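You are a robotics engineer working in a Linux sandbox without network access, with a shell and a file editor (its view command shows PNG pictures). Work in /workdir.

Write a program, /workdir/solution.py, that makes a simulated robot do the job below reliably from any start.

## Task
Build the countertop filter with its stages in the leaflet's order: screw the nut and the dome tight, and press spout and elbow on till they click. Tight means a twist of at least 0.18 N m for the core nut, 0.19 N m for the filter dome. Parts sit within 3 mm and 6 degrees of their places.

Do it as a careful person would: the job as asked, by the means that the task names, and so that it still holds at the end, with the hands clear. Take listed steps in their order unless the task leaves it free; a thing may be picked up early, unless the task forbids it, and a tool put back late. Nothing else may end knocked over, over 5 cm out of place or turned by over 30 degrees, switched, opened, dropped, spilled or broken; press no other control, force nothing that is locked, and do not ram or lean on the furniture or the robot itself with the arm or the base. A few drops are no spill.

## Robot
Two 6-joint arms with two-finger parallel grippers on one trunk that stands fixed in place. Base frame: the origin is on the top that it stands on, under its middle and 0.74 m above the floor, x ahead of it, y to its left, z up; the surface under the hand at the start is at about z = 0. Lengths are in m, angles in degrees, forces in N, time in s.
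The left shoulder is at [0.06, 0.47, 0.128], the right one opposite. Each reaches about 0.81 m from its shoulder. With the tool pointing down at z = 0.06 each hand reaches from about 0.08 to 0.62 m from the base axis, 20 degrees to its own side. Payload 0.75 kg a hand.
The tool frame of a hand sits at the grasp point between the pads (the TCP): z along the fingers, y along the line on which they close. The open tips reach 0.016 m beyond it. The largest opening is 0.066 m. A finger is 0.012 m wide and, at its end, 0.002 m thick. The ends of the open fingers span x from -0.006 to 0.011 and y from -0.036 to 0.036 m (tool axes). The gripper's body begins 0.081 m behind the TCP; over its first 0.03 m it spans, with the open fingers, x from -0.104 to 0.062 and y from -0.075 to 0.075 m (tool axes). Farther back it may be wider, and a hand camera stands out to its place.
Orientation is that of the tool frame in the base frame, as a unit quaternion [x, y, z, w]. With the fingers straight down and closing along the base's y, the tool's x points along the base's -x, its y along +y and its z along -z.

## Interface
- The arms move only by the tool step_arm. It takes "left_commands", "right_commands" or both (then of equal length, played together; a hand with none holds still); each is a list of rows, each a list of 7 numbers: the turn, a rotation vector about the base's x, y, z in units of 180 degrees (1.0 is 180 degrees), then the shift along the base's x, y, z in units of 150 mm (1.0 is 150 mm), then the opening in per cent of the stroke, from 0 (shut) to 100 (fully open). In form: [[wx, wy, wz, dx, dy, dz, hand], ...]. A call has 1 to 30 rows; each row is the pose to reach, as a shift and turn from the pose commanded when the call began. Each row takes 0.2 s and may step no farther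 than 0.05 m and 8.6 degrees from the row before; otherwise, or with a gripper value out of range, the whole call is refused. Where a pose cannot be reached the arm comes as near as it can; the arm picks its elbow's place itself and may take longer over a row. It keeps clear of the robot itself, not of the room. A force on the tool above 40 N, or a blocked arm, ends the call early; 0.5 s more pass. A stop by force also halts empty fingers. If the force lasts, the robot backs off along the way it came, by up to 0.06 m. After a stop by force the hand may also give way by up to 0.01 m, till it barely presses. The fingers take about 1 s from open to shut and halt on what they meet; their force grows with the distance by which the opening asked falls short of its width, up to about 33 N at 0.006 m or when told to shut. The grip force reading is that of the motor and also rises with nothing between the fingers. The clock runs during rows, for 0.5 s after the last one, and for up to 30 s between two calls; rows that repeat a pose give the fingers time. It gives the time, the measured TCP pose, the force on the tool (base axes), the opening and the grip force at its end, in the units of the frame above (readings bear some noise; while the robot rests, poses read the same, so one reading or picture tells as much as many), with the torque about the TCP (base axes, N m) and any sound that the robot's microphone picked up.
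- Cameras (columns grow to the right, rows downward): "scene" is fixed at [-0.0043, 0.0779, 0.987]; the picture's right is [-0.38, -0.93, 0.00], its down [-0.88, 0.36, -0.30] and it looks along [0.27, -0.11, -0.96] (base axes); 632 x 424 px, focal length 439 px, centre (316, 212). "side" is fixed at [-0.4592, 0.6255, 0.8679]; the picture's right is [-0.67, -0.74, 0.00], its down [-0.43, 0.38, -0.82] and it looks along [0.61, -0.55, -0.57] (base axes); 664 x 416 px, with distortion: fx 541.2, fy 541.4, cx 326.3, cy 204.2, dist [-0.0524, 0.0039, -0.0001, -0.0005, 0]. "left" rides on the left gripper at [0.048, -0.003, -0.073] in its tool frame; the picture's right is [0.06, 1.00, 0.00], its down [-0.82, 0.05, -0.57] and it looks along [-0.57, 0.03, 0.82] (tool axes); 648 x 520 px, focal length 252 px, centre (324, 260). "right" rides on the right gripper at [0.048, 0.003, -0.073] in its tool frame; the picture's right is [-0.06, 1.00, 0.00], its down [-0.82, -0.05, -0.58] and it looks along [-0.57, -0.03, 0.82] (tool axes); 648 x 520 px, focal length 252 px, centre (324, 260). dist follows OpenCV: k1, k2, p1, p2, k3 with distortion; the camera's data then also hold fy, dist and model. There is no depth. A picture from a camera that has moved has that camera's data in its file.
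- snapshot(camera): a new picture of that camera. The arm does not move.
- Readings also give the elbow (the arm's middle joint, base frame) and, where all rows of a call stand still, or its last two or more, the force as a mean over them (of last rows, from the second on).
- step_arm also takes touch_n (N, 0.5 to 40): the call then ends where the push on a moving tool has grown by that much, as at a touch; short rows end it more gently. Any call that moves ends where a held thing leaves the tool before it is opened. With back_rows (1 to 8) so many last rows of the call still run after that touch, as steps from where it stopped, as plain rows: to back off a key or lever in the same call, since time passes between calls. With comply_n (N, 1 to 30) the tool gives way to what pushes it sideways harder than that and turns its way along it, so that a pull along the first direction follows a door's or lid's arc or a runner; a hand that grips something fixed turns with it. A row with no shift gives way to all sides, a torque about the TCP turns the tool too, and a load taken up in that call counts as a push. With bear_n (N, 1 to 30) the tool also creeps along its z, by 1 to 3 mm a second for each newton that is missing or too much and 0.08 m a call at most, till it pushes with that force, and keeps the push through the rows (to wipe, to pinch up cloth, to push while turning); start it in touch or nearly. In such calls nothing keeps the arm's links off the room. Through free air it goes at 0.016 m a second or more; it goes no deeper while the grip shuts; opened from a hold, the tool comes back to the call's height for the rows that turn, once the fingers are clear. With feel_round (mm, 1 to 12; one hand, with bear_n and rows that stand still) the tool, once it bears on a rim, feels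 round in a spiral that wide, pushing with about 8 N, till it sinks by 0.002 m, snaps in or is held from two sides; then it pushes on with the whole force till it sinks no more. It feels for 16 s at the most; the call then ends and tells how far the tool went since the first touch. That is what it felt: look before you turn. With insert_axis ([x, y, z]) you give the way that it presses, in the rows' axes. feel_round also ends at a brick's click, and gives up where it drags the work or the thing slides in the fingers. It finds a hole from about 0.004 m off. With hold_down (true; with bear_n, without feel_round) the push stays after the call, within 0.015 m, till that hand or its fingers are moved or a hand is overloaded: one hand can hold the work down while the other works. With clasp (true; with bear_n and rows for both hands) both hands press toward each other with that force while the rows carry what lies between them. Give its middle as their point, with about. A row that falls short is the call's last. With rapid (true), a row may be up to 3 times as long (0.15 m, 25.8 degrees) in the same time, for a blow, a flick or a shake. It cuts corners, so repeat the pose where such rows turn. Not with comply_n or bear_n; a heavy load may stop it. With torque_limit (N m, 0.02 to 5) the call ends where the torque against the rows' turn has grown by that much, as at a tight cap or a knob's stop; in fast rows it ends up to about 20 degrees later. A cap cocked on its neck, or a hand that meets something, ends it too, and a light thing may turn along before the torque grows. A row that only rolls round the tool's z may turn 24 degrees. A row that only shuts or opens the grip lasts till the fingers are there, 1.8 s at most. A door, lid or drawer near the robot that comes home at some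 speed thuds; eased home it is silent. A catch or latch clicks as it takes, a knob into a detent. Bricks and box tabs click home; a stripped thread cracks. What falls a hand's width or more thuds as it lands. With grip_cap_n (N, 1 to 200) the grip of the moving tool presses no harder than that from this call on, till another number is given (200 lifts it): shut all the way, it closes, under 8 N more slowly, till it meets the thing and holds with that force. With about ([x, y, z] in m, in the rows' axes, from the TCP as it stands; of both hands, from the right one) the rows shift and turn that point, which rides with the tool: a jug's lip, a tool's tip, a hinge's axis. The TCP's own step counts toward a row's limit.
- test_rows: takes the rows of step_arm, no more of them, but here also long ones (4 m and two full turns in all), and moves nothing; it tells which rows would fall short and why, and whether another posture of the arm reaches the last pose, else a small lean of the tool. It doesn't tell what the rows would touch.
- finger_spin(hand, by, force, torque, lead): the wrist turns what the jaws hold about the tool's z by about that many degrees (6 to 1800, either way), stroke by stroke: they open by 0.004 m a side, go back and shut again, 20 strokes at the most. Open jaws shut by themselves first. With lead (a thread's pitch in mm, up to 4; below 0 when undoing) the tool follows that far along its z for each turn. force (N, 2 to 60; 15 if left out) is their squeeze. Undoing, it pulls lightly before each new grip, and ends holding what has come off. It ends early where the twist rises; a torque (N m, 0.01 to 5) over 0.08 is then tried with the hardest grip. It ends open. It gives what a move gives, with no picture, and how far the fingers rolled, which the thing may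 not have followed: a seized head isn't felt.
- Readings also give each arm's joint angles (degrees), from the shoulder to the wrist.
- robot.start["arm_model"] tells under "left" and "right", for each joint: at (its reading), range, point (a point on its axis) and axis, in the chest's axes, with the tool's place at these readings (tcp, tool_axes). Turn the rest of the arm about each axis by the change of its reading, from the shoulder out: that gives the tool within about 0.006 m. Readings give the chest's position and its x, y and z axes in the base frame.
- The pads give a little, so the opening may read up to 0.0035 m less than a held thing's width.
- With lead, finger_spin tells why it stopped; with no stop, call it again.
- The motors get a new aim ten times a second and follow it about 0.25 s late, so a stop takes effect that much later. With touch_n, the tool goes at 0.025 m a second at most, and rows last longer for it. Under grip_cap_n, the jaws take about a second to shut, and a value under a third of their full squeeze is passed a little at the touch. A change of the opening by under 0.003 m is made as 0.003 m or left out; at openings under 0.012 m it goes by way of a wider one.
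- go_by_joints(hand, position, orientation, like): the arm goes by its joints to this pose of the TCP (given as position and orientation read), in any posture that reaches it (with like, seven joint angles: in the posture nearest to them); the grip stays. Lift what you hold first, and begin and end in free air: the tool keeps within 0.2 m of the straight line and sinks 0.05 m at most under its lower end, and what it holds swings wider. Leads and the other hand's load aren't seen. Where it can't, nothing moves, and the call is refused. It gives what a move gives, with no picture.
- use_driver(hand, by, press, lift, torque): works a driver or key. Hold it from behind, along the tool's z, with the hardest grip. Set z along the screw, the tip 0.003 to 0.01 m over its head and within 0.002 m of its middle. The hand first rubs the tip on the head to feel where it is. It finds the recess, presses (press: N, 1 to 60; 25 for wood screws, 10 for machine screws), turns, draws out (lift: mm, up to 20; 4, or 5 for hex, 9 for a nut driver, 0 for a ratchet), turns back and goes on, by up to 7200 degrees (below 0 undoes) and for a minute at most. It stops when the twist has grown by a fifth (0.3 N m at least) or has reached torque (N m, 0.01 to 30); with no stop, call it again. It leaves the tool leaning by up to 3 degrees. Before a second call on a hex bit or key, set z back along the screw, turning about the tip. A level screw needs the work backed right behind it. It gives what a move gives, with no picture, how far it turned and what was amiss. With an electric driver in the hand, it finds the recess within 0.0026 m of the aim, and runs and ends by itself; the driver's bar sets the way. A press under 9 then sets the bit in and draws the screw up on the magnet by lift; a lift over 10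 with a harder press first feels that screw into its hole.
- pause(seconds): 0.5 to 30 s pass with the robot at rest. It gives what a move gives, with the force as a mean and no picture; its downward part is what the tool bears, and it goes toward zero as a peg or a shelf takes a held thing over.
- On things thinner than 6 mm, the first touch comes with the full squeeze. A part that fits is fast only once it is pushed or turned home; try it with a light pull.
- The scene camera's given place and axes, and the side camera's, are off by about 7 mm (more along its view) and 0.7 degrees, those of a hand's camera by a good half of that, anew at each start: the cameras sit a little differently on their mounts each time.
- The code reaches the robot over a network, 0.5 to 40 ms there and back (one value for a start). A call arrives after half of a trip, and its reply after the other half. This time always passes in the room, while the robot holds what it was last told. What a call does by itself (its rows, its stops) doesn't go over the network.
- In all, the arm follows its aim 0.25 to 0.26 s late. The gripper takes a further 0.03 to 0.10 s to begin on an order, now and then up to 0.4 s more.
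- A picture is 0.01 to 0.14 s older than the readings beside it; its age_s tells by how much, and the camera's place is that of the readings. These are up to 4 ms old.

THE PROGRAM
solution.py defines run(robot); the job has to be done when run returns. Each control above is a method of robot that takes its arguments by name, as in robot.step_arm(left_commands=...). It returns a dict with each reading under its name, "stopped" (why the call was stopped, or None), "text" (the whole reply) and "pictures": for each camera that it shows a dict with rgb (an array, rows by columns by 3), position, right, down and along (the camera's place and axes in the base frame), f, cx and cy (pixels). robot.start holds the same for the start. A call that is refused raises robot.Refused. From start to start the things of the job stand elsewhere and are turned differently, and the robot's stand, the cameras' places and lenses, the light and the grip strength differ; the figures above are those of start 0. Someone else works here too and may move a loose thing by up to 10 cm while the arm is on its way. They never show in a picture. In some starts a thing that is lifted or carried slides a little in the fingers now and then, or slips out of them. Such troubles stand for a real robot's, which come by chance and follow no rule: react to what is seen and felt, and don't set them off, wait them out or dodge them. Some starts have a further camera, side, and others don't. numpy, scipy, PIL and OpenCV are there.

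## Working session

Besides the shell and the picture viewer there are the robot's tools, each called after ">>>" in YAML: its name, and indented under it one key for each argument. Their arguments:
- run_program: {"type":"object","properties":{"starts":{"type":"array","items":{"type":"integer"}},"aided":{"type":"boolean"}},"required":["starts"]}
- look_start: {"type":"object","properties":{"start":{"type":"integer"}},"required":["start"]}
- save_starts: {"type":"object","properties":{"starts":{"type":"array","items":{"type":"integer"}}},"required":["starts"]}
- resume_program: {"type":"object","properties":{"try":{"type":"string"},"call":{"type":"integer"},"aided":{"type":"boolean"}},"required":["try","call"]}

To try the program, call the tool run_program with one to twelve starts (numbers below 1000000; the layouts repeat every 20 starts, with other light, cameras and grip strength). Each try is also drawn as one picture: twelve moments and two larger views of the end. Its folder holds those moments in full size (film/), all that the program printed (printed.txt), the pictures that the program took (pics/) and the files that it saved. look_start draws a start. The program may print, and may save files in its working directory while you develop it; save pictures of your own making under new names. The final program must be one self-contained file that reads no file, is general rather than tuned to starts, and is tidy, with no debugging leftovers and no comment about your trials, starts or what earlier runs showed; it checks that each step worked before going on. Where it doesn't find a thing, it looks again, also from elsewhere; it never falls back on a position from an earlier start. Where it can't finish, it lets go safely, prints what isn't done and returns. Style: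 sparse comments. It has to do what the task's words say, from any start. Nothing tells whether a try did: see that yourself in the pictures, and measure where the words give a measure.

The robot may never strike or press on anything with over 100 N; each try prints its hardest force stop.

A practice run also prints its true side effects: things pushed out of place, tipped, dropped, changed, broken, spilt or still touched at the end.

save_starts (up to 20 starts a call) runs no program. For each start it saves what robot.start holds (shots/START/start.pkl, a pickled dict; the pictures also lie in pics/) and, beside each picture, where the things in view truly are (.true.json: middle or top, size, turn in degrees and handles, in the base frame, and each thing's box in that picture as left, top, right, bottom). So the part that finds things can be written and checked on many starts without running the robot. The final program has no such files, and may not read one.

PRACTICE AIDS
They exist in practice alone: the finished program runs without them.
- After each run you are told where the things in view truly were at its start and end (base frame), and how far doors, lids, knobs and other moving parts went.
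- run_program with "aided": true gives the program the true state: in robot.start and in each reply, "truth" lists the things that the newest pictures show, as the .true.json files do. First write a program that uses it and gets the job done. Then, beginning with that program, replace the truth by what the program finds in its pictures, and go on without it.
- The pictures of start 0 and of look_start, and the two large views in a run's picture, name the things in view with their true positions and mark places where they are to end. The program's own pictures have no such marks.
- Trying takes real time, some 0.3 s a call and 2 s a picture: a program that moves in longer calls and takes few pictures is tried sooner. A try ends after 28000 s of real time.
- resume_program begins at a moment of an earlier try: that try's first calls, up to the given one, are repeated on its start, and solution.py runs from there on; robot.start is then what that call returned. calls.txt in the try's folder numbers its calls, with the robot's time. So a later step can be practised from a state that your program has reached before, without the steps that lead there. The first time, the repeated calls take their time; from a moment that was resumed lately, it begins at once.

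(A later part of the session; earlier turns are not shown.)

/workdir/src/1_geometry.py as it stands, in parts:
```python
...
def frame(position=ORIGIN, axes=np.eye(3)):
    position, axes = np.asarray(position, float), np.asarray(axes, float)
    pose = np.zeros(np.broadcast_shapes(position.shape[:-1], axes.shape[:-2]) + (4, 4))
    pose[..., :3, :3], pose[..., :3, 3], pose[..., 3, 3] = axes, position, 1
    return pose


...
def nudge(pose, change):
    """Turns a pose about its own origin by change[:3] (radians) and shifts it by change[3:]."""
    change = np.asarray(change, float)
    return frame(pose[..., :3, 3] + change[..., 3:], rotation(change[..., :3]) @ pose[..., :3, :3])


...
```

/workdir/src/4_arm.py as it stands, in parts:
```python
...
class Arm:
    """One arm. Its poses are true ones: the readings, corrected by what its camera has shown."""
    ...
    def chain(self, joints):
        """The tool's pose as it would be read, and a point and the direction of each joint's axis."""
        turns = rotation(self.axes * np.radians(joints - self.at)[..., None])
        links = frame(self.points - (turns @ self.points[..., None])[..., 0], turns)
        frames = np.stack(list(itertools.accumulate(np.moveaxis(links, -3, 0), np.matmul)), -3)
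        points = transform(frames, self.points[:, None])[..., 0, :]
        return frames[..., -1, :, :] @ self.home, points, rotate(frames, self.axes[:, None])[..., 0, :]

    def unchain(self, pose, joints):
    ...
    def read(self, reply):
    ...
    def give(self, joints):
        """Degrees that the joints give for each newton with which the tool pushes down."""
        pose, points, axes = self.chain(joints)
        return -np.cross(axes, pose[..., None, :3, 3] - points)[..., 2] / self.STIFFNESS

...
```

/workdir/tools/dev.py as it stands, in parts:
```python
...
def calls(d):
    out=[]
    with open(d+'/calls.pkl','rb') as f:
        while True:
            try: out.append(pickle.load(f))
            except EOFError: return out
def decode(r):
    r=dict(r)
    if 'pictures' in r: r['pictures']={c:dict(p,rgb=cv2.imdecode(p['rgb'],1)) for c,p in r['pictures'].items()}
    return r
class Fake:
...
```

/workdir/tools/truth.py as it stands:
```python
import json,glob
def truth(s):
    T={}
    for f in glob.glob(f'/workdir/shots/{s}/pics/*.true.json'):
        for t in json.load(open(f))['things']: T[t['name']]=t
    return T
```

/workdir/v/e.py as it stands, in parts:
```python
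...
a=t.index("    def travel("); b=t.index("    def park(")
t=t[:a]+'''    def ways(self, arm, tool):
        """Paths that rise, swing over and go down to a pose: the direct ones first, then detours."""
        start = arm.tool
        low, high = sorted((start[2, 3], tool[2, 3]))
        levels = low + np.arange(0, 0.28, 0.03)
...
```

>>> run_program:
  starts: [16,0,3,9,8,5]
  aided: true

```text
start 16: the program ran to its end; ended at 176 s after 115 calls; force stops 0; side effects: none; picture: runs/029_start16/film.png
truly, at the start (base frame, m): filter base middle [0.375, -0.056, 0.082], turned 97.0 degrees; core seal middle [0.287, 0.183, 0.014], turned 90.0 degrees; sediment stage middle [0.338, 0.118, 0.014], turned 90.0 degrees; alloy stage middle [0.247, 0.247, 0.014], turned 90.0 degrees; carbon stage middle [0.407, 0.183, 0.014], turned 90.0 degrees; mineral stage middle [0.248, 0.117, 0.014], turned 90.0 degrees; stone stage middle [0.337, 0.248, 0.014], turned 90.0 degrees; pressure plate middle [0.23, -0.253, 0.016], turned 90.0 degrees; core nut middle [0.229, -0.318, 0.011], turned -90.0 degrees; filter dome middle [0.385, -0.269, 0.086], turned -90.0 degrees; spout middle [0.356, -0.379, 0.075], turned -90.0 degrees; inlet elbow middle [0.264, -0.384, 0.021], turned -90.0 degrees; stage tray middle [0.332, 0.183, 0.007], turned -90.0 degrees; dome tray middle [0.314, -0.318, 0.016], turned -90.0 degrees; countertop filter leaflet middle [0.59, 0.018, 0.133], turned -89.0 degrees; red tea towel middle [0.336, 0.425, 0.022], its own corners [[0.377, 0.407, 0.001], [0.431, 0.338, 0.044], [0.276, 0.401, 0.001], [0.337, 0.542, 0.001]], 21% lying open
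truly, at the end (base frame, m): filter base middle [0.375, -0.056, 0.082], turned 97.0 degrees; core seal middle [0.375, -0.055, 0.04], turned -61.0 degrees; sediment stage middle [0.375, -0.055, 0.052], turned -47.0 degrees; alloy stage middle [0.233, 0.211, 0.014], turned 90.0 degrees; carbon stage middle [0.408, 0.183, 0.014], turned 90.0 degrees; mineral stage middle [0.248, 0.117, 0.014], turned 90.0 degrees; stone stage middle [0.338, 0.248, 0.014], turned 90.0 degrees; pressure plate middle [0.23, -0.253, 0.016], turned 90.0 degrees; core nut middle [0.229, -0.318, 0.011], turned -90.0 degrees; filter dome middle [0.385, -0.269, 0.086], turned -90.0 degrees; spout middle [0.356, -0.379, 0.075], turned -90.0 degrees; inlet elbow middle [0.264, -0.384, 0.021], turned -90.0 degrees; stage tray middle [0.333, 0.183, 0.007], turned -90.0 degrees; red tea towel middle [0.336, 0.425, 0.022], its own corners [[0.377, 0.407, 0.001], [0.431, 0.338, 0.044], [0.276, 0.401, 0.001], [0.337, 0.542, 0.001]], 21% lying open; dome tray middle [0.314, -0.318, 0.016], turned -90.0 degrees; countertop filter leaflet middle [0.59, 0.018, 0.133], turned -89.0 degrees
Not done:

start 0: the program ran to its end; ended at 112 s after 77 calls; force stops 0; side effects: none; picture: runs/029_start0/film.png
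truly, at the start (base frame, m): filter base middle [0.24, -0.061, 0.082], turned 132.0 degrees; core seal middle [0.297, 0.189, 0.014], turned 87.0 degrees; sediment stage middle [0.344, 0.121, 0.014], turned 87.0 degrees; alloy stage middle [0.261, 0.256, 0.014], turned 87.0 degrees; carbon stage middle [0.417, 0.182, 0.014], turned 87.0 degrees; mineral stage middle [0.254, 0.126, 0.014], turned 87.0 degrees; stone stage middle [0.351, 0.251, 0.014], turned 87.0 degrees; pressure plate middle [0.216, -0.244, 0.016], turned 93.0 degrees; core nut middle [0.219, -0.309, 0.011], turned -87.0 degrees; filter dome middle [0.371, -0.251, 0.086], turned -87.0 degrees; spout middle [0.349, -0.362, 0.075], turned -87.0 degrees; inlet elbow middle [0.258, -0.373, 0.021], turned -87.0 degrees; stage tray middle [0.342, 0.186, 0.007], turned -93.0 degrees; countertop filter leaflet middle [0.595, -0.055, 0.133], turned -90.0 degrees; dome tray middle [0.304, -0.304, 0.016], turned -87.0 degrees; red tea towel middle [0.336, 0.425, 0.022], its own corners [[0.377, 0.407, 0.001], [0.431, 0.338, 0.044], [0.276, 0.401, 0.001], [0.337, 0.542, 0.001]], 21% lying open
truly, at the end (base frame, m): filter base middle [0.236, -0.062, 0.082], turned 129.0 degrees; core seal middle [0.297, 0.189, 0.014], turned 87.0 degrees; sediment stage middle [0.344, 0.121, 0.014], turned 87.0 degrees; alloy stage middle [0.261, 0.256, 0.014], turned 87.0 degrees; carbon stage middle [0.417, 0.182, 0.014], turned 87.0 degrees; mineral stage middle [0.254, 0.126, 0.014], turned 87.0 degrees; stone stage middle [0.351, 0.251, 0.014], turned 87.0 degrees; pressure plate middle [0.216, -0.244, 0.016], turned 93.0 degrees; core nut middle [0.219, -0.309, 0.011], turned -87.0 degrees; filter dome middle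 [0.236, -0.062, 0.109], turned -26.0 degrees; spout middle [0.349, -0.362, 0.075], turned -87.0 degrees; inlet elbow middle [0.258, -0.373, 0.021], turned -87.0 degrees; red tea towel middle [0.336, 0.425, 0.022], its own corners [[0.377, 0.407, 0.001], [0.431, 0.338, 0.044], [0.276, 0.401, 0.001], [0.337, 0.542, 0.001]], 21% lying open; dome tray middle [0.304, -0.304, 0.016], turned -87.0 degrees; stage tray middle [0.342, 0.186, 0.007], turned -93.0 degrees; countertop filter leaflet middle [0.595, -0.055, 0.133], turned -90.0 degrees
Not done:

start 3: the program ran to its end; ended at 226 s after 189 calls; force stops 0; side effects: none; picture: runs/029_start3/film.png
truly, at the start (base frame, m): filter base middle [0.214, 0.047, 0.082], turned -37.0 degrees; core seal middle [0.235, 0.295, 0.014], turned 90.0 degrees; sediment stage middle [0.285, 0.23, 0.014], turned 90.0 degrees; alloy stage middle [0.195, 0.36, 0.014], turned 90.0 degrees; carbon stage middle [0.355, 0.295, 0.014], turned 90.0 degrees; mineral stage middle [0.195, 0.23, 0.014], turned 90.0 degrees; stone stage middle [0.285, 0.36, 0.014], turned 90.0 degrees; pressure plate middle [0.182, -0.144, 0.016], turned 89.0 degrees; core nut middle [0.18, -0.209, 0.011], turned -91.0 degrees; filter dome middle [0.336, -0.161, 0.086], turned -91.0 degrees; spout middle [0.306, -0.271, 0.075], turned -91.0 degrees; inlet elbow middle [0.214, -0.275, 0.021], turned -91.0 degrees; stage tray middle [0.28, 0.295, 0.007], turned -90.0 degrees; red tea towel middle [0.286, 0.525, 0.022], its own corners [[0.327, 0.507, 0.001], [0.381, 0.438, 0.044], [0.226, 0.501, 0.001], [0.287, 0.642, 0.001]], 21% lying open; dome tray middle [0.265, -0.21, 0.016], turned -91.0 degrees; countertop filter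 leaflet middle [0.54, 0.104, 0.133], turned -89.0 degrees
truly, at the end (base frame, m): filter base middle [0.212, 0.043, 0.082], turned -43.0 degrees; core seal middle [0.235, 0.295, 0.014], turned 90.0 degrees; sediment stage middle [0.285, 0.23, 0.014], turned 90.0 degrees; alloy stage middle [0.195, 0.36, 0.014], turned 90.0 degrees; carbon stage middle [0.355, 0.295, 0.014], turned 90.0 degrees; mineral stage middle [0.195, 0.23, 0.014], turned 90.0 degrees; stone stage middle [0.285, 0.36, 0.014], turned 90.0 degrees; pressure plate middle [0.182, -0.144, 0.016], turned 89.0 degrees; core nut middle [0.18, -0.209, 0.011], turned -91.0 degrees; filter dome middle [0.212, 0.043, 0.106], turned -94.0 degrees; spout middle [0.306, -0.271, 0.075], turned -91.0 degrees; inlet elbow middle [0.214, -0.275, 0.021], turned -91.0 degrees; red tea towel middle [0.286, 0.525, 0.022], its own corners [[0.327, 0.507, 0.001], [0.381, 0.438, 0.044], [0.226, 0.501, 0.001], [0.287, 0.642, 0.001]], 21% lying open; stage tray middle [0.28, 0.295, 0.007], turned -90.0 degrees; dome tray middle [0.265, -0.21, 0.016], turned -91.0 degrees; countertop filter leaflet middle [0.54, 0.104, 0.133], turned -89.0 degrees

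start 9: the program ran to its end; ended at 100 s after 62 calls; force stops 0; side effects: none; picture: runs/029_start9/film.png
truly, at the start (base frame, m): filter base middle [0.3, -0.057, 0.082], turned 130.0 degrees; core seal middle [0.298, 0.198, 0.014], turned 91.0 degrees; sediment stage middle [0.35, 0.134, 0.014], turned 91.0 degrees; alloy stage middle [0.257, 0.262, 0.014], turned 91.0 degrees; carbon stage middle [0.418, 0.2, 0.014], turned 91.0 degrees; mineral stage middle [0.26, 0.132, 0.014], turned 91.0 degrees; stone stage middle [0.347, 0.264, 0.014], turned 91.0 degrees; pressure plate middle [0.244, -0.247, 0.016], turned 91.0 degrees; core nut middle [0.245, -0.312, 0.011], turned -89.0 degrees; filter dome middle [0.399, -0.259, 0.086], turned -89.0 degrees; spout middle [0.373, -0.37, 0.075], turned -89.0 degrees; inlet elbow middle [0.281, -0.377, 0.021], turned -89.0 degrees; countertop filter leaflet middle [0.595, -0.055, 0.133], turned -90.0 degrees; stage tray middle [0.343, 0.199, 0.007], turned -89.0 degrees; dome tray middle [0.33, -0.311, 0.016], turned -89.0 degrees; red tea towel middle [0.336, 0.425, 0.022], its own corners [[0.377, 0.407, 0.001], [0.431, 0.338, 0.044], [0.276, 0.401, 0.001], [0.337, 0.542, 0.001]], 21% lying open
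truly, at the end (base frame, m): filter base middle [0.3, -0.057, 0.082], turned 131.0 degrees; core seal middle [0.298, 0.198, 0.014], turned 91.0 degrees; sediment stage middle [0.35, 0.134, 0.014], turned 91.0 degrees; alloy stage middle [0.257, 0.262, 0.014], turned 91.0 degrees; carbon stage middle [0.418, 0.2, 0.014], turned 91.0 degrees; mineral stage middle [0.26, 0.132, 0.014], turned 91.0 degrees; stone stage middle [0.347, 0.264, 0.014], turned 91.0 degrees; pressure plate middle [0.244, -0.247, 0.016], turned 91.0 degrees; core nut middle [0.245, -0.312, 0.011], turned -89.0 degrees; filter dome middle [0.399, -0.259, 0.086], turned -89.0 degrees; spout middle [0.373, -0.37, 0.075], turned -89.0 degrees; inlet elbow middle [0.331, -0.123, 0.048], turned 128.0 degrees; dome tray middle [0.33, -0.31, 0.016], turned -89.0 degrees; countertop filter leaflet middle [0.595, -0.055, 0.133], turned -90.0 degrees; red tea towel middle [0.336, 0.425, 0.022], its own corners [[0.377, 0.407, 0.001], [0.431, 0.338, 0.044], [0.276, 0.401, 0.001], [0.337, 0.542, 0.001]], 21% lying open; stage tray middle [0.343, 0.199, 0.007], turned -89.0 degrees

start 8: the program ran to its end; ended at 101 s after 70 calls; force stops 0; side effects: none; picture: runs/029_start8/film.png
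truly, at the start (base frame, m): filter base middle [0.226, -0.062, 0.082], turned 5.0 degrees; core seal middle [0.285, 0.195, 0.014], turned 90.0 degrees; sediment stage middle [0.335, 0.13, 0.014], turned 90.0 degrees; alloy stage middle [0.245, 0.26, 0.014], turned 90.0 degrees; carbon stage middle [0.405, 0.195, 0.014], turned 90.0 degrees; mineral stage middle [0.245, 0.13, 0.014], turned 90.0 degrees; stone stage middle [0.335, 0.26, 0.014], turned 90.0 degrees; pressure plate middle [0.232, -0.238, 0.016], turned 87.0 degrees; core nut middle [0.229, -0.303, 0.011], turned -93.0 degrees; filter dome middle [0.386, -0.261, 0.086], turned -93.0 degrees; spout middle [0.353, -0.369, 0.075], turned -92.0 degrees; inlet elbow middle [0.261, -0.371, 0.021], turned -93.0 degrees; stage tray middle [0.33, 0.195, 0.007], turned -90.0 degrees; red tea towel middle [0.336, 0.425, 0.022], its own corners [[0.377, 0.407, 0.001], [0.431, 0.338, 0.044], [0.276, 0.401, 0.001], [0.337, 0.542, 0.001]], 21% lying open; countertop filter leaflet middle [0.595, -0.055, 0.133], turned -90.0 degrees; dome tray middle [0.314, -0.307, 0.016], turned -93.0 degrees
truly, at the end (base frame, m): filter base middle [0.226, -0.062, 0.082], turned 5.0 degrees; core seal middle [0.285, 0.195, 0.014], turned 90.0 degrees; sediment stage middle [0.335, 0.13, 0.014], turned 90.0 degrees; alloy stage middle [0.245, 0.26, 0.014], turned 90.0 degrees; carbon stage middle [0.405, 0.195, 0.014], turned 90.0 degrees; mineral stage middle [0.245, 0.13, 0.014], turned 90.0 degrees; stone stage middle [0.335, 0.26, 0.014], turned 90.0 degrees; pressure plate middle [0.231, -0.239, 0.016], turned 87.0 degrees; core nut middle [0.228, -0.304, 0.011], turned -93.0 degrees; filter dome middle [0.385,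 -0.262, 0.086], turned -93.0 degrees; spout middle [0.364, 0.048, 0.016], turned 58.0 degrees; inlet elbow middle [0.259, -0.371, 0.021], turned -93.0 degrees; dome tray middle [0.313, -0.308, 0.016], turned -93.0 degrees; red tea towel middle [0.336, 0.425, 0.022], its own corners [[0.377, 0.407, 0.001], [0.431, 0.338, 0.044], [0.276, 0.401, 0.001], [0.337, 0.542, 0.001]], 21% lying open; stage tray middle [0.33, 0.195, 0.007], turned -90.0 degrees
Not done:

start 5: the program ran to its end; ended at 175 s after 135 calls; force stops 0; side effects: none; picture: runs/029_start5/film.png
truly, at the start (base frame, m): filter base middle [0.255, -0.07, 0.082], turned 84.0 degrees; core seal middle [0.286, 0.186, 0.014], turned 91.0 degrees; sediment stage middle [0.338, 0.122, 0.014], turned 91.0 degrees; alloy stage middle [0.245, 0.25, 0.014], turned 91.0 degrees; carbon stage middle [0.406, 0.188, 0.014], turned 91.0 degrees; mineral stage middle [0.248, 0.12, 0.014], turned 91.0 degrees; stone stage middle [0.335, 0.252, 0.014], turned 91.0 degrees; pressure plate middle [0.234, -0.253, 0.016], turned 95.0 degrees; core nut middle [0.239, -0.317, 0.011], turned -85.0 degrees; filter dome middle [0.389, -0.254, 0.086], turned -85.0 degrees; spout middle [0.371, -0.366, 0.075], turned -85.0 degrees; inlet elbow middle [0.28, -0.38, 0.021], turned -85.0 degrees; stage tray middle [0.331, 0.187, 0.007], turned -89.0 degrees; countertop filter leaflet middle [0.586, -0.035, 0.133], turned -88.0 degrees; red tea towel middle [0.336, 0.425, 0.022], its own corners [[0.377, 0.407, 0.001], [0.431, 0.338, 0.044], [0.276, 0.401, 0.001], [0.337, 0.542, 0.001]], 21% lying open; dome tray middle [0.324, -0.31, 0.016], turned -85.0 degrees
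truly, at the end (base frame, m): filter base middle [0.255, -0.07, 0.082], turned 84.0 degrees; core seal middle [0.286, 0.186, 0.014], turned 91.0 degrees; sediment stage middle [0.338, 0.122, 0.014], turned 91.0 degrees; alloy stage middle [0.245, 0.25, 0.014], turned 91.0 degrees; carbon stage middle [0.406, 0.188, 0.014], turned 91.0 degrees; mineral stage middle [0.248, 0.12, 0.014], turned 91.0 degrees; stone stage middle [0.335, 0.252, 0.014], turned 91.0 degrees; pressure plate middle [0.233, -0.253, 0.016], turned 95.0 degrees; core nut middle [0.239, -0.318, 0.011], turned -85.0 degrees; filter dome middle [0.389, -0.254, 0.086], turned -85.0 degrees; spout middle [0.146, 0.068, 0.008], turned 58.0 degrees; inlet elbow middle [0.227, -0.139, 0.047], turned 83.0 degrees; stage tray middle [0.331, 0.187, 0.007], turned -89.0 degrees; red tea towel middle [0.336, 0.425, 0.022], its own corners [[0.377, 0.407, 0.001], [0.431, 0.338, 0.044], [0.276, 0.401, 0.001], [0.337, 0.542, 0.001]], 21% lying open; countertop filter leaflet middle [0.586, -0.035, 0.133], turned -88.0 degrees; dome tray middle [0.324, -0.31, 0.016], turned -85.0 degrees
Not done:
```

```bash
cd /workdir; awk '$1>=31' runs/029_start3/log.txt | grep -v ' cpu' | sed 's/  */ /g' | cut -c1-170 | grep -v '^[0-9]* [0-9.]* base q' | head -150
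```

```text
 31 51.8 travel right [198.3 11.97 340.23] margin 4.0 [27.69 21.28]
 33 55.4 held q 0.70 n 152 c 0.45 [197.54 16.09 178.14] tilt [0.43 0.45] yaw 14.6 moved [-0.16 0.67 0.81] [-0.15 0.44 -5.62]
 33 55.4 base q 1.00 n 56 c 0.31 [217.79 59.38 -0.31] tilt [ 0.08 -0. ] yaw -36.0 moved [ 0.56 -0.65 -0.31]
 33 55.4 misplaced [ 47.8 178.46 0.62]
 35 58.4 settle 2 [ 0.36 -0.56 0.38] [0.08 0. 0.3 ]
 36 58.4 held q 0.70 n 152 c 0.40 [217.55 59.84 168.89] tilt [-0.16 0.41] yaw 3.0 moved [ 0. 0.06 -0.23] [ -0.39 -0.11 -11.05]
 36 58.4 base q 0.98 n 50 c 0.23 [218.04 59.35 -0.62] tilt [0. 0.02] yaw -36.3 moved [ 0.25 -0.03 -0.31]
 36 58.4 misplaced [ 0.7 169.51 0.44]
 36 58.4 ===== filter dome above
 36 58.4 lower 29.53 push -0.6 [ 0.97 -1.64] [0.41 0.16 0.24] [ 5. 17.1 9.1] 56.90
 37 60.2 lower 22.05 push 0.3 [-1.32 -0.43] [ 0.36 -0.3 0.22] [ 4.7 17.3 8.5] 56.90
 38 61.5 lower 14.02 push -0.0 [0.3 0.57] [-0.19 -0.07 -0.07] [ 5.9 16.4 7.6] 56.90
 39 62.8 lower 5.93 push -0.1 [ 0.1 -0.63] [-0.17 -0.05 -0.16] [ 5. 16.7 7.3] 56.90
 40 64.2 lower 1.74 push 0.9 [-0.49 1.66] [-0.04 0.33 -0.07] [ 2.1 5.3 -0.5] 56.90
 41 65.3 lower -1.36 push -0.8 [ 1.82 -0.14] [-0.11 -0.04 0.11] [ -2.9 -11.7 -7.8] 56.90
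 41 65.3 lower 88.64 push -0.8 [ 1.82 -0.14] [-0.11 -0.04 0.11] [ -2.9 -11.7 -7.8] 56.90
 42 66.7 lower 66.48 push 1.5 [-1. 0.58] [-0.27 -0.02 0.11] [ 3.2 15.1 4.5] 56.90
 43 68.0 lower 42.46 push 0.5 [ 0.62 -0.72] [ 0.13 -0.15 0.02] [ 5.4 14.3 4. ] 56.90
 44 69.4 lower 16.48 push -0.5 [1.63 0.4 ] [ 0.07 -0.16 -0.24] [ 3.8 14.3 1.7] 56.90
 45 70.7 lower 2.00 push 0.7 [ 1.44 -0.18] [-0.24 0.06 -0.28] [ 2.4 10.8 1.6] 56.90
 46 71.8 lower -0.40 push -0.2 [-1.55 0.33] [-0.2 0.48 0.07] [-0.1 -1. 0.5] 56.90
 47 71.8 held q 0.65 n 152 c 0.40 [221.3 58.97 49.26] tilt [-0.58 -0.46] yaw 0.1 moved [-0.05 -0.1 0.39] [ 0.35 0. -3.08]
 47 71.8 base q 0.99 n 72 c 0.28 [217.79 59.77 -0.28] tilt [-0.01 -0.01] yaw -36.3 moved [-0.25 0.42 0.34]
 47 71.8 misplaced [ 3.6 49.54 0.74]
 47 71.8 lower 25.49 push -0.2 [-1.87 2.08] [-0.46 0.58 0.07] [-0.1 -1. 0.5] 56.90
 48 73.7 lower 19.68 push 1.0 [-0.95 0.82] [ 0.02 -0.32 0.34] [-1.8 -9.4 -3.7] 56.90
 49 75.0 lower 12.77 push -0.5 [ 1. -0.38] [ 0.13 0.27 -0.12] [1.1 0.5 3.1] 56.90
 50 76.4 lower 7.29 push 0.2 [-0.14 -0.66] [-0.22 -0.1 -0.47] [0.2 4.6 1.7] 56.90
 51 77.7 lower 6.80 push 2.9 [ 0.19 -1.36] [-0.41 0.12 0.16] [ 0.6 -0.3 6.9] 56.90
 52 78.8 lower 6.80 push 6.8 [ 0.19 -1.36] [-0.41 0.12 0.16] [-0.3 -3.2 6. ] 56.90
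 53 78.8 held q 0.75 n 149 c 0.40 [217.05 59.56 30.27] tilt [0.07 0.45] yaw 1.9 moved [-0.83 -2.11 -0.19] [-0.75 0.31 1.88]
 53 78.8 base q 0.97 n 72 c 0.27 [217.23 59.75 -0.32] tilt [ 0.06 -0. ] yaw -36.0 moved [-0.56 -0.02 -0.04]
 53 78.8 misplaced [ 0.26 30.59 0.45]
 53 78.8 down [216.28 57.78 190.68] tilt [ 8.61 23.25] j5 0.9 [-0.3 -3.2 6. ] [0.3, -0.13, 0.07] w 56.9 push 6.8
 54 78.8 TRUE filter base [0.214, 0.046, 0.082] yaw -36.00 tilt 0 [0.0, 0.164]
 54 78.8 TRUE filter dome [0.214, 0.046, 0.112] yaw -71.00 tilt 0 [0.03, 0.193]
 54 78.8 TRUE dome tray [0.265, -0.21, 0.016] yaw -91.00 tilt 0 [0.0, 0.032]
 54 78.8 ===== filter dome rests
 57 81.5 base q 0.96 n 75 c 0.27 [217.2 60.01 -0.27] tilt [ 0.06 -0.03] yaw -36.0 moved [-0.03 0.26 0.05]
 57 81.5 seated q 0.70 n 145 c 0.41 [217.03 59.63 30.6 ] tilt [0.02 0.44] yaw 1.8 off [-0.18 -0.37 6.88] [-0.42 0.16 37.79]
 58 83.9 settle 1 [ 0.13 0.03 -1.58] [-0.26 -0.06 0.35]
 59 84.8 upright [216.91 58.4 194.19] tilt [-0.06 0.26] j5 0.1 [ -5.5 -16.5 -5.5] [0.05, -0.08, 0.0] w 66.0 push 0.0
 60 84.8 base q 0.98 n 88 c 0.32 [217. 59.95 -0.12] tilt [ 0.1 -0.07] yaw -36.0 moved [-0.2 -0.06 0.16]
 60 84.8 seated q 0.53 n 126 c 0.56 [216.85 59.96 30.29] tilt [0.33 0.32] yaw 1.8 off [-0.15 0.01 6.41] [-0.2 0.42 37.79]
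 63 88.1 settle 3 [-0.04 -0.33 -2.17] [-0.08 0.08 -0.03]
 64 89.1 upright [216.79 60.58 192.36] tilt [0.08 0.08] j5 0.2 [0.8 0.9 0.7] [-0.08, 0.03, -0.01] w 66.0 push 0.0
 65 91.2 back [215.95 60.22 187.65] tilt [-0.34 -0.06] j5 -164.2 [-2.5 -7.8 -5.1] [0.09, -0.1, -0.11] w 66.0 push 0.0
 66 91.2 base q 0.98 n 102 c 0.50 [216.9 60.37 -0.31] tilt [ 0.01 -0.05] yaw -36.0 moved [-0.11 0.42 -0.19]
 66 91.2 seated q 0.56 n 116 c 0.84 [216.82 60.08 30.5 ] tilt [ 0.23 -0.13] yaw 1.8 off [-0.08 -0.29 6.81] [ 0.2 0.18 37.8 ]
 67 92.6 settle 1 [-0.95 0.06 0.34] [-0.1 -0.28 -0.39]
 68 93.6 centred [218.47 60.12 182.35] tilt [-0.37 -0.22] j5 -165.0 [ 6.9 20.3 4.8] [-0.17, -0.05, -0.01] w 66.0 push 0.0
 69 94.9 grip [217.66 60.02 182.55] tilt [-0.37 -0.22] j5 -164.9 [ 6. 19.6 6. ] [-0.22, 0.1, 0.0] w 56.8 push 0.0
 70 100.5 fwd [217.23 58.49 181.21] tilt [-0.8 -0.89] j5 164.5 [ 0.1 -1.5 -1.9] [0.11, 0.11, 0.14] w 56.8 push 0.0
 71 100.5 TRUE filter base [0.214, 0.045, 0.082] yaw -43.00 tilt 0 [0.0, 0.164]
 71 100.5 TRUE filter dome [0.214, 0.045, 0.109] yaw -40.00 tilt 0 [0.028, 0.191]
 71 100.5 TRUE dome tray [0.265, -0.21, 0.016] yaw -91.00 tilt 0 [0.0, 0.032]
 73 105.1 back [218.76 58.82 181.43] tilt [-0.32 -0.57] j5 -164.1 [-0.8 0.5 -3.9] [0.07, -0.09, -0.13] w 66.0 push 0.0
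 74 105.1 base q 0.98 n 99 c 0.51 [216.26 58.4 -0.13] tilt [ 0.06 -0.02] yaw -42.8 moved [-0.63 -1.97 0.18]
 74 105.1 seated q 0.51 n 133 c 0.83 [216.1 57.64 27.55] tilt [ 0.24 -0.03] yaw -5.0 off [-0.16 -0.76 3.68] [ 0.11 0.23 37.79]
 78 109.4 settle 4 [ 0.34 -0.01 -0.73] [ 0. -0.23 -0.53]
 79 110.3 centred [216.06 57.75 186.4 ] tilt [-0.24 0.25] j5 -164.5 [3.1 8.4 2.4] [-0.09, 0.02, -0.02] w 66.0 push 0.0
 80 111.5 grip [216.37 57.15 186.38] tilt [-0.23 -0. ] j5 -164.6 [ 2.8 10.2 4.4] [-0.31, -0.11, -0.16] w 57.4 push 0.0
 81 117.1 fwd [216.23 56.72 183.65] tilt [-0.63 -0.4 ] j5 164.3 [ 4.6 13.5 6.2] [-0.17, 0.33, 0.1] w 57.4 push 0.0
 82 117.1 TRUE filter base [0.213, 0.044, 0.082] yaw -42.00 tilt 0 [0.0, 0.164]
 82 117.1 TRUE filter dome [0.213, 0.044, 0.107] yaw -9.00 tilt 0 [0.025, 0.188]
 82 117.1 TRUE dome tray [0.265, -0.21, 0.016] yaw -91.00 tilt 0 [0.0, 0.032]
 84 121.7 back [217.66 58.55 185.8 ] tilt [-0.04 0.36] j5 -164.1 [1.6 4.7 1.8] [0.0, -0.08, -0.1] w 66.0 push 0.0
 85 121.7 base q 0.98 n 100 c 0.51 [215.58 58.15 -0.16] tilt [ 0.02 -0.02] yaw -41.1 moved [-0.68 -0.25 -0.03]
 85 121.7 seated q 0.53 n 121 c 0.86 [215.81 57.6 25.19] tilt [ 0.13 -0.02] yaw -3.3 off [ 0.22 -0.55 1.36] [ 0.06 0.12 37.79]
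 86 123.1 settle 1 [ 0.65 -0.45 -0.29] [-0.1 -0.29 -0.63]
 87 124.0 centred [214.65 57.76 182.89] tilt [-0.23 -0. ] j5 -164.6 [1.2 5.6 0.9] [-0.11, -0.04, -0.01] w 66.0 push 0.0
 88 125.4 grip [215.66 57.05 182.87] tilt [-0.38 -0.21] j5 -164.6 [ -6. -17.8 -6.2] [0.17, -0.11, -0.03] w 57.2 push 0.0
 89 127.4 >> step_arm ['stopped in row 4 (right hand): the torque grew by the amount asked; the commanded pose is now the measured one']
 89 127.4 fwd [214.74 57.34 182.47] tilt [-0.4 -0.31] j5 -93.6 [-0.9 1.3 1.1] [0.13, -0.05, -0.35] w 57.2 push 0.0
 90 127.4 TRUE filter base [0.213, 0.043, 0.082] yaw -43.00 tilt 0 [0.0, 0.164]
 90 127.4 TRUE filter dome [0.213, 0.043, 0.106] yaw -80.00 tilt 0 [0.025, 0.188]
 90 127.4 TRUE dome tray [0.265, -0.21, 0.016] yaw -91.00 tilt 0 [0.0, 0.032]
 91 128.4 ===== filter dome down
 93 129.9 base q 1.00 n 66 c 0.39 [215.45 56.67 -0.14] tilt [ 0.11 -0.04] yaw -42.6 moved [ 2.45 13.67 -0.14]
 93 129.9 seated q 0.48 n 114 c 0.60 [216.97 58.31 24.81] tilt [-0.31 -0.32] yaw -42.6 off [1.52 1.65 0.94] [ 0.32 -0.31 0. ]
 96 133.4 settle 3 [ 0.58 0.42 -1.72] [ 0.61 -0.26 0.56]
 98 135.9 grip [216.19 58. 186.74] tilt [-0.24 -0.45] j5 -0.6 [ -2.8 -10.6 0.7] [0.09, -0.13, -0.02] w 56.4 push 0.0
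 99 137.2 >> step_arm ['stopped in row 4 (right hand): the torque grew by the amount asked; the commanded pose is now the measured one']
 99 137.2 fwd 0 0.20 [216.23 57.99 186.74] tilt [-0.29 -0.43] j5 3.9 [-0.6 -0.4 0.1] [-0.01, 0.12, -0.42] w 56.4 push 0.0
100 137.2 TRUE filter base [0.213, 0.043, 0.082] yaw -43.00 tilt 0 [0.0, 0.164]
100 137.2 TRUE filter dome [0.213, 0.043, 0.106] yaw -84.00 tilt 0 [0.025, 0.188]
100 137.2 TRUE dome tray [0.265, -0.21, 0.016] yaw -91.00 tilt 0 [0.0, 0.032]
104 139.9 seated q 0.46 n 112 c 0.58 [216.88 58.65 23.89] tilt [-0.44 -0.45] yaw -42.5 off [1.58 1.93 0.26] [ 0.45 -0.44 0. ]
106 142.2 settle 2 [ 0.07 0.13 -0.33] [-0.43 -0.03 -0.1 ]
108 144.6 grip [216.11 57.92 183.32] tilt [-0.28 0.38] j5 -0.0 [1.4 7.4 3.7] [-0.14, 0.28, -0.01] w 56.8 push 0.0
109 146.2 >> step_arm ['stopped in row 4 (right hand): the torque grew by the amount asked; the commanded pose is now the measured one']
109 146.2 fwd 0 0.30 [216.14 57.92 183.32] tilt [-0.14 0.37] j5 4.3 [1. 3. 2.1] [0.19, 0.03, -0.17] w 56.8 push 0.0
110 146.2 TRUE filter base [0.213, 0.043, 0.082] yaw -43.00 tilt 0 [0.0, 0.164]
110 146.2 TRUE filter dome [0.213, 0.043, 0.106] yaw -88.00 tilt 0 [0.024, 0.187]
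110 146.2 TRUE dome tray [0.265, -0.21, 0.016] yaw -91.00 tilt 0 [0.0, 0.032]
114 148.8 seated q 0.53 n 116 c 0.58 [216.47 58.82 23.48] tilt [-0.13 -0.33] yaw -42.5 off [ 1.09 2. -0.2 ] [ 0.33 -0.13 0. ]
116 151.2 settle 2 [ 0.16 -0.21 1.83] [-0.86 -0.21 -0.23]
118 153.6 grip [216.41 58.63 178.86] tilt [-0.21 0.86] j5 -0.2 [ -3.4 -11. -2.9] [0.06, -0.23, -0.03] w 56.8 push 0.0
119 155.3 pushed [216.31 58.63 178.86] tilt [-0.21 0.86] j5 -0.2 [ -3.2 -12.1 3.1] [0.19, 0.07, 0.02] w 56.8 push 11.1
120 156.3 >> step_arm ['stopped in row 3 (right hand): the torque grew by the amount asked; the commanded pose is now the measured one']
120 156.3 fwd 12 0.20 [216.42 58.62 178.84] tilt [-0.33 0.64] j5 1.4 [-3.6 -9.2 -0.2] [0.09, -0.02, -0.49] w 56.8 push 0.0
121 156.3 TRUE filter base [0.213, 0.043, 0.082] yaw -43.00 tilt 0 [0.0, 0.164]
121 156.3 TRUE filter dome [0.213, 0.043, 0.106] yaw -90.00 tilt 0 [0.024, 0.187]
121 156.3 TRUE dome tray [0.265, -0.21, 0.016] yaw -91.00 tilt 0 [0.0, 0.032]
125 159.0 seated q 0.55 n 119 c 0.61 [212.85 54.87 24.3 ] tilt [1.2 0.98] yaw -40.5 off [-0.73 -0.77 0.73] [-0.98 1.2 -0. ]
128 162.2 settle 3 [ 0.25 0.62 -1.03] [-0.29 -0.22 0.19]
130 164.6 grip [214.61 53.25 186.34] tilt [0.1 0.24] j5 0.3 [-3. -7.7 0. ] [0.06, -0.1, 0.04] w 56.4 push 0.0
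131 166.4 pushed [214.51 53.25 186.34] tilt [0.1 0.24] j5 0.2 [-2.6 -8.7 10.4] [0.08, -0.24, 0.0] w 56.4 push 13.3
132 167.7 >> step_arm ['stopped in row 3 (right hand): the torque grew by the amount asked; the commanded pose is now the measured one']
132 167.7 fwd 12 0.30 [214.34 53.35 186.34] tilt [0.24 0.22] j5 3.6 [-0.1 1.7 -0.3] [0.11, -0.1, -0.2] w 56.4 push 0.0
133 167.7 TRUE filter base [0.213, 0.043, 0.082] yaw -43.00 tilt 0 [0.0, 0.164]
133 167.7 TRUE filter dome [0.213, 0.043, 0.106] yaw -93.00 tilt 0 [0.024, 0.187]
133 167.7 TRUE dome tray [0.265, -0.21, 0.016] yaw -91.00 tilt 0 [0.0, 0.032]
137 170.3 seated q 0.56 n 136 c 0.57 [215.23 57.08 23.65] tilt [0.26 0.33] yaw -42.6 off [-0.06 0.04 -0.05] [-0.33 0.26 -0. ]
139 172.7 settle 2 [ 0.04 -0.37 2.48] [-0.88 0.2 -0.24]
141 175.1 grip [216.11 57.34 177.98] tilt [0.13 0.97] j5 -0.3 [ 5.4 17.6 6.1] [-0.1, 0.2, -0.01] w 56.6 push 0.0
142 177.2 pushed [215.9 57.34 177.98] tilt [0.2 0.88] j5 -0.4 [-2.1 -6.3 14.7] [0.27, 0.17, 0.01] w 56.6 push 19.5
143 178.3 >> step_arm ['stopped in row 3 (right hand): the torque grew by the amount asked; the commanded pose is now the measured one']
143 178.3 fwd 20 0.30 [216.01 57.44 177.98] tilt [0.2 0.88] j5 0.4 [-1.7 -9.7 0.1] [0.14, 0.02, -0.04] w 56.6 push 0.0
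144 178.3 TRUE filter base [0.213, 0.043, 0.082] yaw -43.00 tilt 0 [0.0, 0.164]
144 178.3 TRUE filter dome [0.213, 0.043, 0.106] yaw -93.00 tilt 0 [0.024, 0.187]
144 178.3 TRUE dome tray [0.265, -0.21, 0.016] yaw -91.00 tilt 0 [0.0, 0.032]
148 181.0 seated q 0.45 n 120 c 0.58 [216.52 58.93 23.64] tilt [-0.19 -0.59] yaw -42.5 off [1.19 2.22 0.04] [ 0.59 -0.19 -0. ]
154 187.1 settle 5 [ 0.22 -0.09 -3.18] [-0.4 0.13 -0.02]
156 189.5 grip [216.5 58.81 189.82] tilt [0.22 0.47] j5 0.2 [3. 9.2 6.6] [-0.25, 0.02, 0.09] w 56.8 push 0.0
157 191.6 pushed [216.3 58.81 189.81] tilt [0.13 0.4 ] j5 0.2 [ -3.8 -13.8 15.7] [0.29, -0.05, 0.03] w 56.8 push 24.9
158 192.7 >> step_arm ['stopped in row 3 (right hand): the torque grew by the amount asked; the commanded pose is now the measured one']
158 192.7 fwd 20 0.45 [216.51 58.91 189.39] tilt [0.1 0.24] j5 1.2 [-1.4 -2.6 -2.8] [0.3, 0.02, -0.46] w 56.9 push 0.0
159 192.7 TRUE filter base [0.213, 0.043, 0.082] yaw -43.00 tilt 0 [0.0, 0.164]
159 192.7 TRUE filter dome [0.213, 0.043, 0.106] yaw -93.00 tilt 0 [0.024, 0.187]
159 192.7 TRUE dome tray [0.265, -0.21, 0.016] yaw -91.00 tilt 0 [0.0, 0.032]
163 195.4 seated q 0.53 n 115 c 0.57 [214.8 56.96 24.02] tilt [0.4 0.25] yaw -42.6 off [-0.51 0.17 0.28] [-0.25 0.4 0. ]
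166 198.7 settle 3 [-0.7 -0.37 -0.87] [-0.01 -0.01 -0.3 ]
168 201.1 grip [216.2 58.42 180.5 ] tilt [0.01 0.17] j5 -0.1 [ 4.5 16.2 5.5] [-0.21, -0.24, -0.04] w 56.6 push 0.0
169 203.2 pushed [216.1 58.33 180.53] tilt [0.13 0.4 ] j5 -0.1 [ 2.9 10.5 20.3] [-0.07, 0.13, 0.04] w 56.6 push 19.7
170 204.4 >> step_arm ['stopped in row 4 (right hand): the torque grew by the amount asked; the commanded pose is now the measured one']
170 204.4 fwd 20 0.70 [216.11 58.43 180.23] tilt [0.12 0.4 ] j5 1.3 [2.1 6.2 2.2] [-0.06, 0.14, -0.35] w 56.8 push 0.0
171 204.4 TRUE filter base [0.213, 0.043, 0.082] yaw -43.00 tilt 0 [0.0, 0.164]
171 204.4 TRUE filter dome [0.213, 0.043, 0.106] yaw -93.00 tilt 0 [0.024, 0.187]
171 204.4 TRUE dome tray [0.265, -0.21, 0.016] yaw -91.00 tilt 0 [0.0, 0.032]
175 207.1 seated q 0.49 n 114 c 0.59 [217.04 58.94 24.47] tilt [-0.25 -0.62] yaw -42.5 off [1.3 2.09 0.63] [ 0.62 -0.25 -0. ]
181 213.4 settle 5 [ 0.45 -0.15 0.73] [ 0.54 -0.18 -0.17]
183 215.9 grip [216.6 59.19 178.22] tilt [-0.29 -0.76] j5 0.2 [-2. -8.3 -1.7] [0.06, -0.26, 0.02] w 56.6 push 0.0
184 218.0 pushed [216.5 59.2 178.13] tilt [-0.27 -0.6 ] j5 0.2 [ 0.3 3.5 19.3] [-0.16, 0.07, 0.01] w 56.6 push 18.8
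185 222.4 fwd 20 1.00 [217.58 59.31 171.85] tilt [-0.14 -1.67] j5 23.7 [ 3.6 9.9 17.5] [-0.09, 0.26, 0.46] w 55.4 push 18.8
186 222.4 TRUE filter base [0.213, 0.043, 0.082] yaw -43.00 tilt 0 [0.0, 0.164]
186 222.4 TRUE filter dome [0.213, 0.043, 0.106] yaw -94.00 tilt 0 [0.024, 0.187]
186 222.4 TRUE dome tray [0.265, -0.21, 0.016] yaw -91.00 tilt 0 [0.0, 0.032]
```

```bash
cd /workdir; cat > v/t.py <<'E'
exec(open('/workdir/tools/dev.py').read())
def track(d,side):
    L=calls(d); a=Arm(Fake(decode(L[0][2])),side); cmd=None; out=[]
    for i,(name,k,r) in enumerate(L[1:]):
        if side+'_position' not in r: continue
        a.read(r)
        if name=='go_by_joints': cmd=frame(k['position'],Rotation.from_quat(k['orientation']).as_matrix())
        elif name=='step_arm' and side+'_commands' in k and cmd is not None:
            rows=np.array(k[side+'_commands'])
            if r['stopped']: cmd=None; continue
            cmd=nudge(cmd,np.r_[rows[-1,:3]*np.pi,rows[-1,3:6]*.15])
        if cmd is None: continue
        q=a.unchain(cmd,a.joints)[0]; P,pts,ax=a.chain(a.joints)
        tau=np.cross(ax,P[:3,3]-pts)@a.force+ax@np.array(r[side+'_ft_torque'])
        out.append(np.r_[q-a.joints,tau,a.give(a.joints),i+1])
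    return np.array(out)
A=track('runs/027_start16','right')
for r in A: print(int(r[-1]),r[:6],r[6:12])
for j in range(6):
    M=np.c_[A[:,6+j],np.ones(len(A))]; x=np.linalg.lstsq(M,A[:,j],rcond=None)[0]; print(j,x,'k',1/x[0],'res',np.std(A[:,j]-M@x))
E
python3 v/t.py
```

```text
1 [-0.29 -1.06 -0.03 -0.08 -0.14 -0.59] [ 0.13 -0.7  -2.14  0.16 -1.17  0.1 ]
2 [-0.17 -1.08 -0.09  0.12 -0.12 -0.77] [ 0.5  -0.53 -1.66  0.33 -1.08  0.1 ]
3 [-0.17 -1.11 -0.08  0.08 -0.23  0.73] [-0.29  0.02 -1.08 -0.14 -0.83 -0.1 ]
4 [-0.14 -1.06 -0.15  0.02 -0.18  0.91] [ 0.05 -0.65 -1.66 -0.05 -0.86 -0.1 ]
5 [-0.2  -1.07 -0.15  0.07 -0.01  0.73] [ 0.29 -0.56 -1.62  0.01 -1.01 -0.1 ]
6 [-0.18 -1.01 -0.25  0.04  0.17  0.4 ] [ 0.1   0.08 -1.13 -0.05 -0.93 -0.12]
7 [-0.18 -1.04 -0.23  0.21 -0.09 -1.04] [-0.57  0.19 -0.61 -0.17 -0.56  0.11]
8 [-0.13 -0.76 -0.07  0.15 -0.22 -0.39] [ 0.12 -1.11 -2.32  0.05 -1.05  0.11]
9 [-0.09 -0.75 -0.26 -0.01  0.13  0.71] [-0.06 -0.65 -1.61 -0.15 -0.83 -0.1 ]
10 [-0.13 -0.79 -0.23 -0.03  0.08  0.86] [ 0.35 -0.86 -1.8   0.01 -0.81 -0.1 ]
11 [-0.06 -0.8  -0.37 -0.11  0.16 -0.65] [-0.   -0.18 -0.78  0.03 -0.52  0.09]
12 [-0.09 -0.98 -1.38  0.01  0.45 -0.23] [-0.11  1.21  1.67 -0.04  0.55  0.08]
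13 [-0.11 -0.95 -0.68  0.08 -0.17  0.18] [ 0.06  0.83  1.17 -0.06  0.5  -0.1 ]
14 [-0.05 -0.94 -0.68 -0.15  0.23  0.79] [ 0.25  0.23 -0.67  0.14 -0.64 -0.07]
15 [-0.03 -0.95 -0.65 -0.09  0.17 -0.41] [-0.03 -0.2  -0.88  0.06 -0.59  0.08]
16 [-0.04 -0.85 -0.74  0.13 -0.13  0.64] [ 0.35  0.66  2.25  0.02  1.28 -0.11]
17 [-0.02 -0.9  -0.62 -0.02  0.01  0.57] [-0.01  0.53 -0.1  -0.1  -0.31 -0.09]
18 [-0.01 -0.95 -0.52 -0.14 -0.06 -0.25] [0.09 0.18 0.57 0.1  0.27 0.09]
22 [ 0.23 -0.46 -1.14  0.05  0.07  0.39] [-0.49  1.2   3.57 -0.28  2.46 -0.1 ]
23 [ 0.21 -0.68 -0.74  0.24 -0.11 -0.58] [0.   1.14 3.3  0.09 2.21 0.12]
24 [ 0.21 -0.73 -0.6   0.07 -0.08  0.81] [ 0.16  0.28  1.55  0.08  1.25 -0.09]
25 [ 0.22 -0.76 -0.56  0.11 -0.11  0.52] [ 0.52  0.55  1.92  0.19  1.35 -0.06]
26 [ 0.18 -0.76 -0.62 -0.14  0.3   0.71] [-0.15 -0.21  0.13 -0.17  0.16 -0.07]
27 [ 0.22 -0.67 -0.75 -0.1   0.26  0.91] [-0.3   0.42  1.41 -0.25  0.95 -0.1 ]
28 [ 0.16 -0.69 -0.7   0.08  0.24 -0.74] [-0.12  0.27  1.09 -0.01  0.75  0.05]
29 [ 0.14 -0.7  -0.04  0.2  -0.21 -0.41] [-0.23 -1.6  -1.77 -0.06 -0.6   0.09]
30 [-0.2  -0.8  -0.3  -0.11  0.02  0.78] [-0.09 -0.65 -0.26 -0.14  0.12 -0.09]
31 [-0.22 -0.84 -0.16 -0.03 -0.31  0.98] [ 0.26  0.13  1.1   0.03  0.9  -0.03]
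32 [ 0.22 -0.72 -0.4   0.2   0.16 -0.94] [-0.46 -0.66 -0.92 -0.14 -0.36  0.09]
33 [ 0.21 -0.84 -1.22  0.22  0.28 -0.33] [-0.35  1.75  2.75 -0.18  1.4   0.07]
34 [ 0.21 -0.76 -0.59  0.01 -0.29  0.66] [-0.51  0.65  2.38 -0.18  1.69 -0.08]
35 [ 0.17 -0.82 -0.48  0.05 -0.14  0.71] [-0.35 -0.01  1.66 -0.14  1.48 -0.1 ]
36 [ 0.17 -0.9  -0.38  0.05 -0.12 -0.95] [-0.05 -0.19 -0.16 -0.03  0.02  0.07]
37 [ 0.17 -0.82 -0.48  0.   -0.43  0.55] [ 0.17  1.33  3.15 -0.06  1.98 -0.08]
38 [ 0.15 -0.88 -0.48  0.07 -0.02  0.85] [ 0.17 -0.04  0.54  0.12  0.51 -0.1 ]
39 [ 0.13 -0.87 -0.52  0.05  0.01 -0.67] [-0.36  0.16  0.7  -0.06  0.45  0.1 ]
0 [-0.22  0.01] k -4.57145809567616 res 0.1545688690752818
1 [ 0.03 -0.86] k 32.55939455736899 res 0.13981875077515604
2 [-0.14 -0.44] k -6.93040236719497 res 0.2116786682231272
3 [-0.02  0.04] k -52.13740114925152 res 0.1067771348415909
4 [-0.02 -0.01] k -43.9531159887931 res 0.19485404317436092
5 [-6.79  0.05] k -0.14734788560416148 res 0.2677464392153762
```

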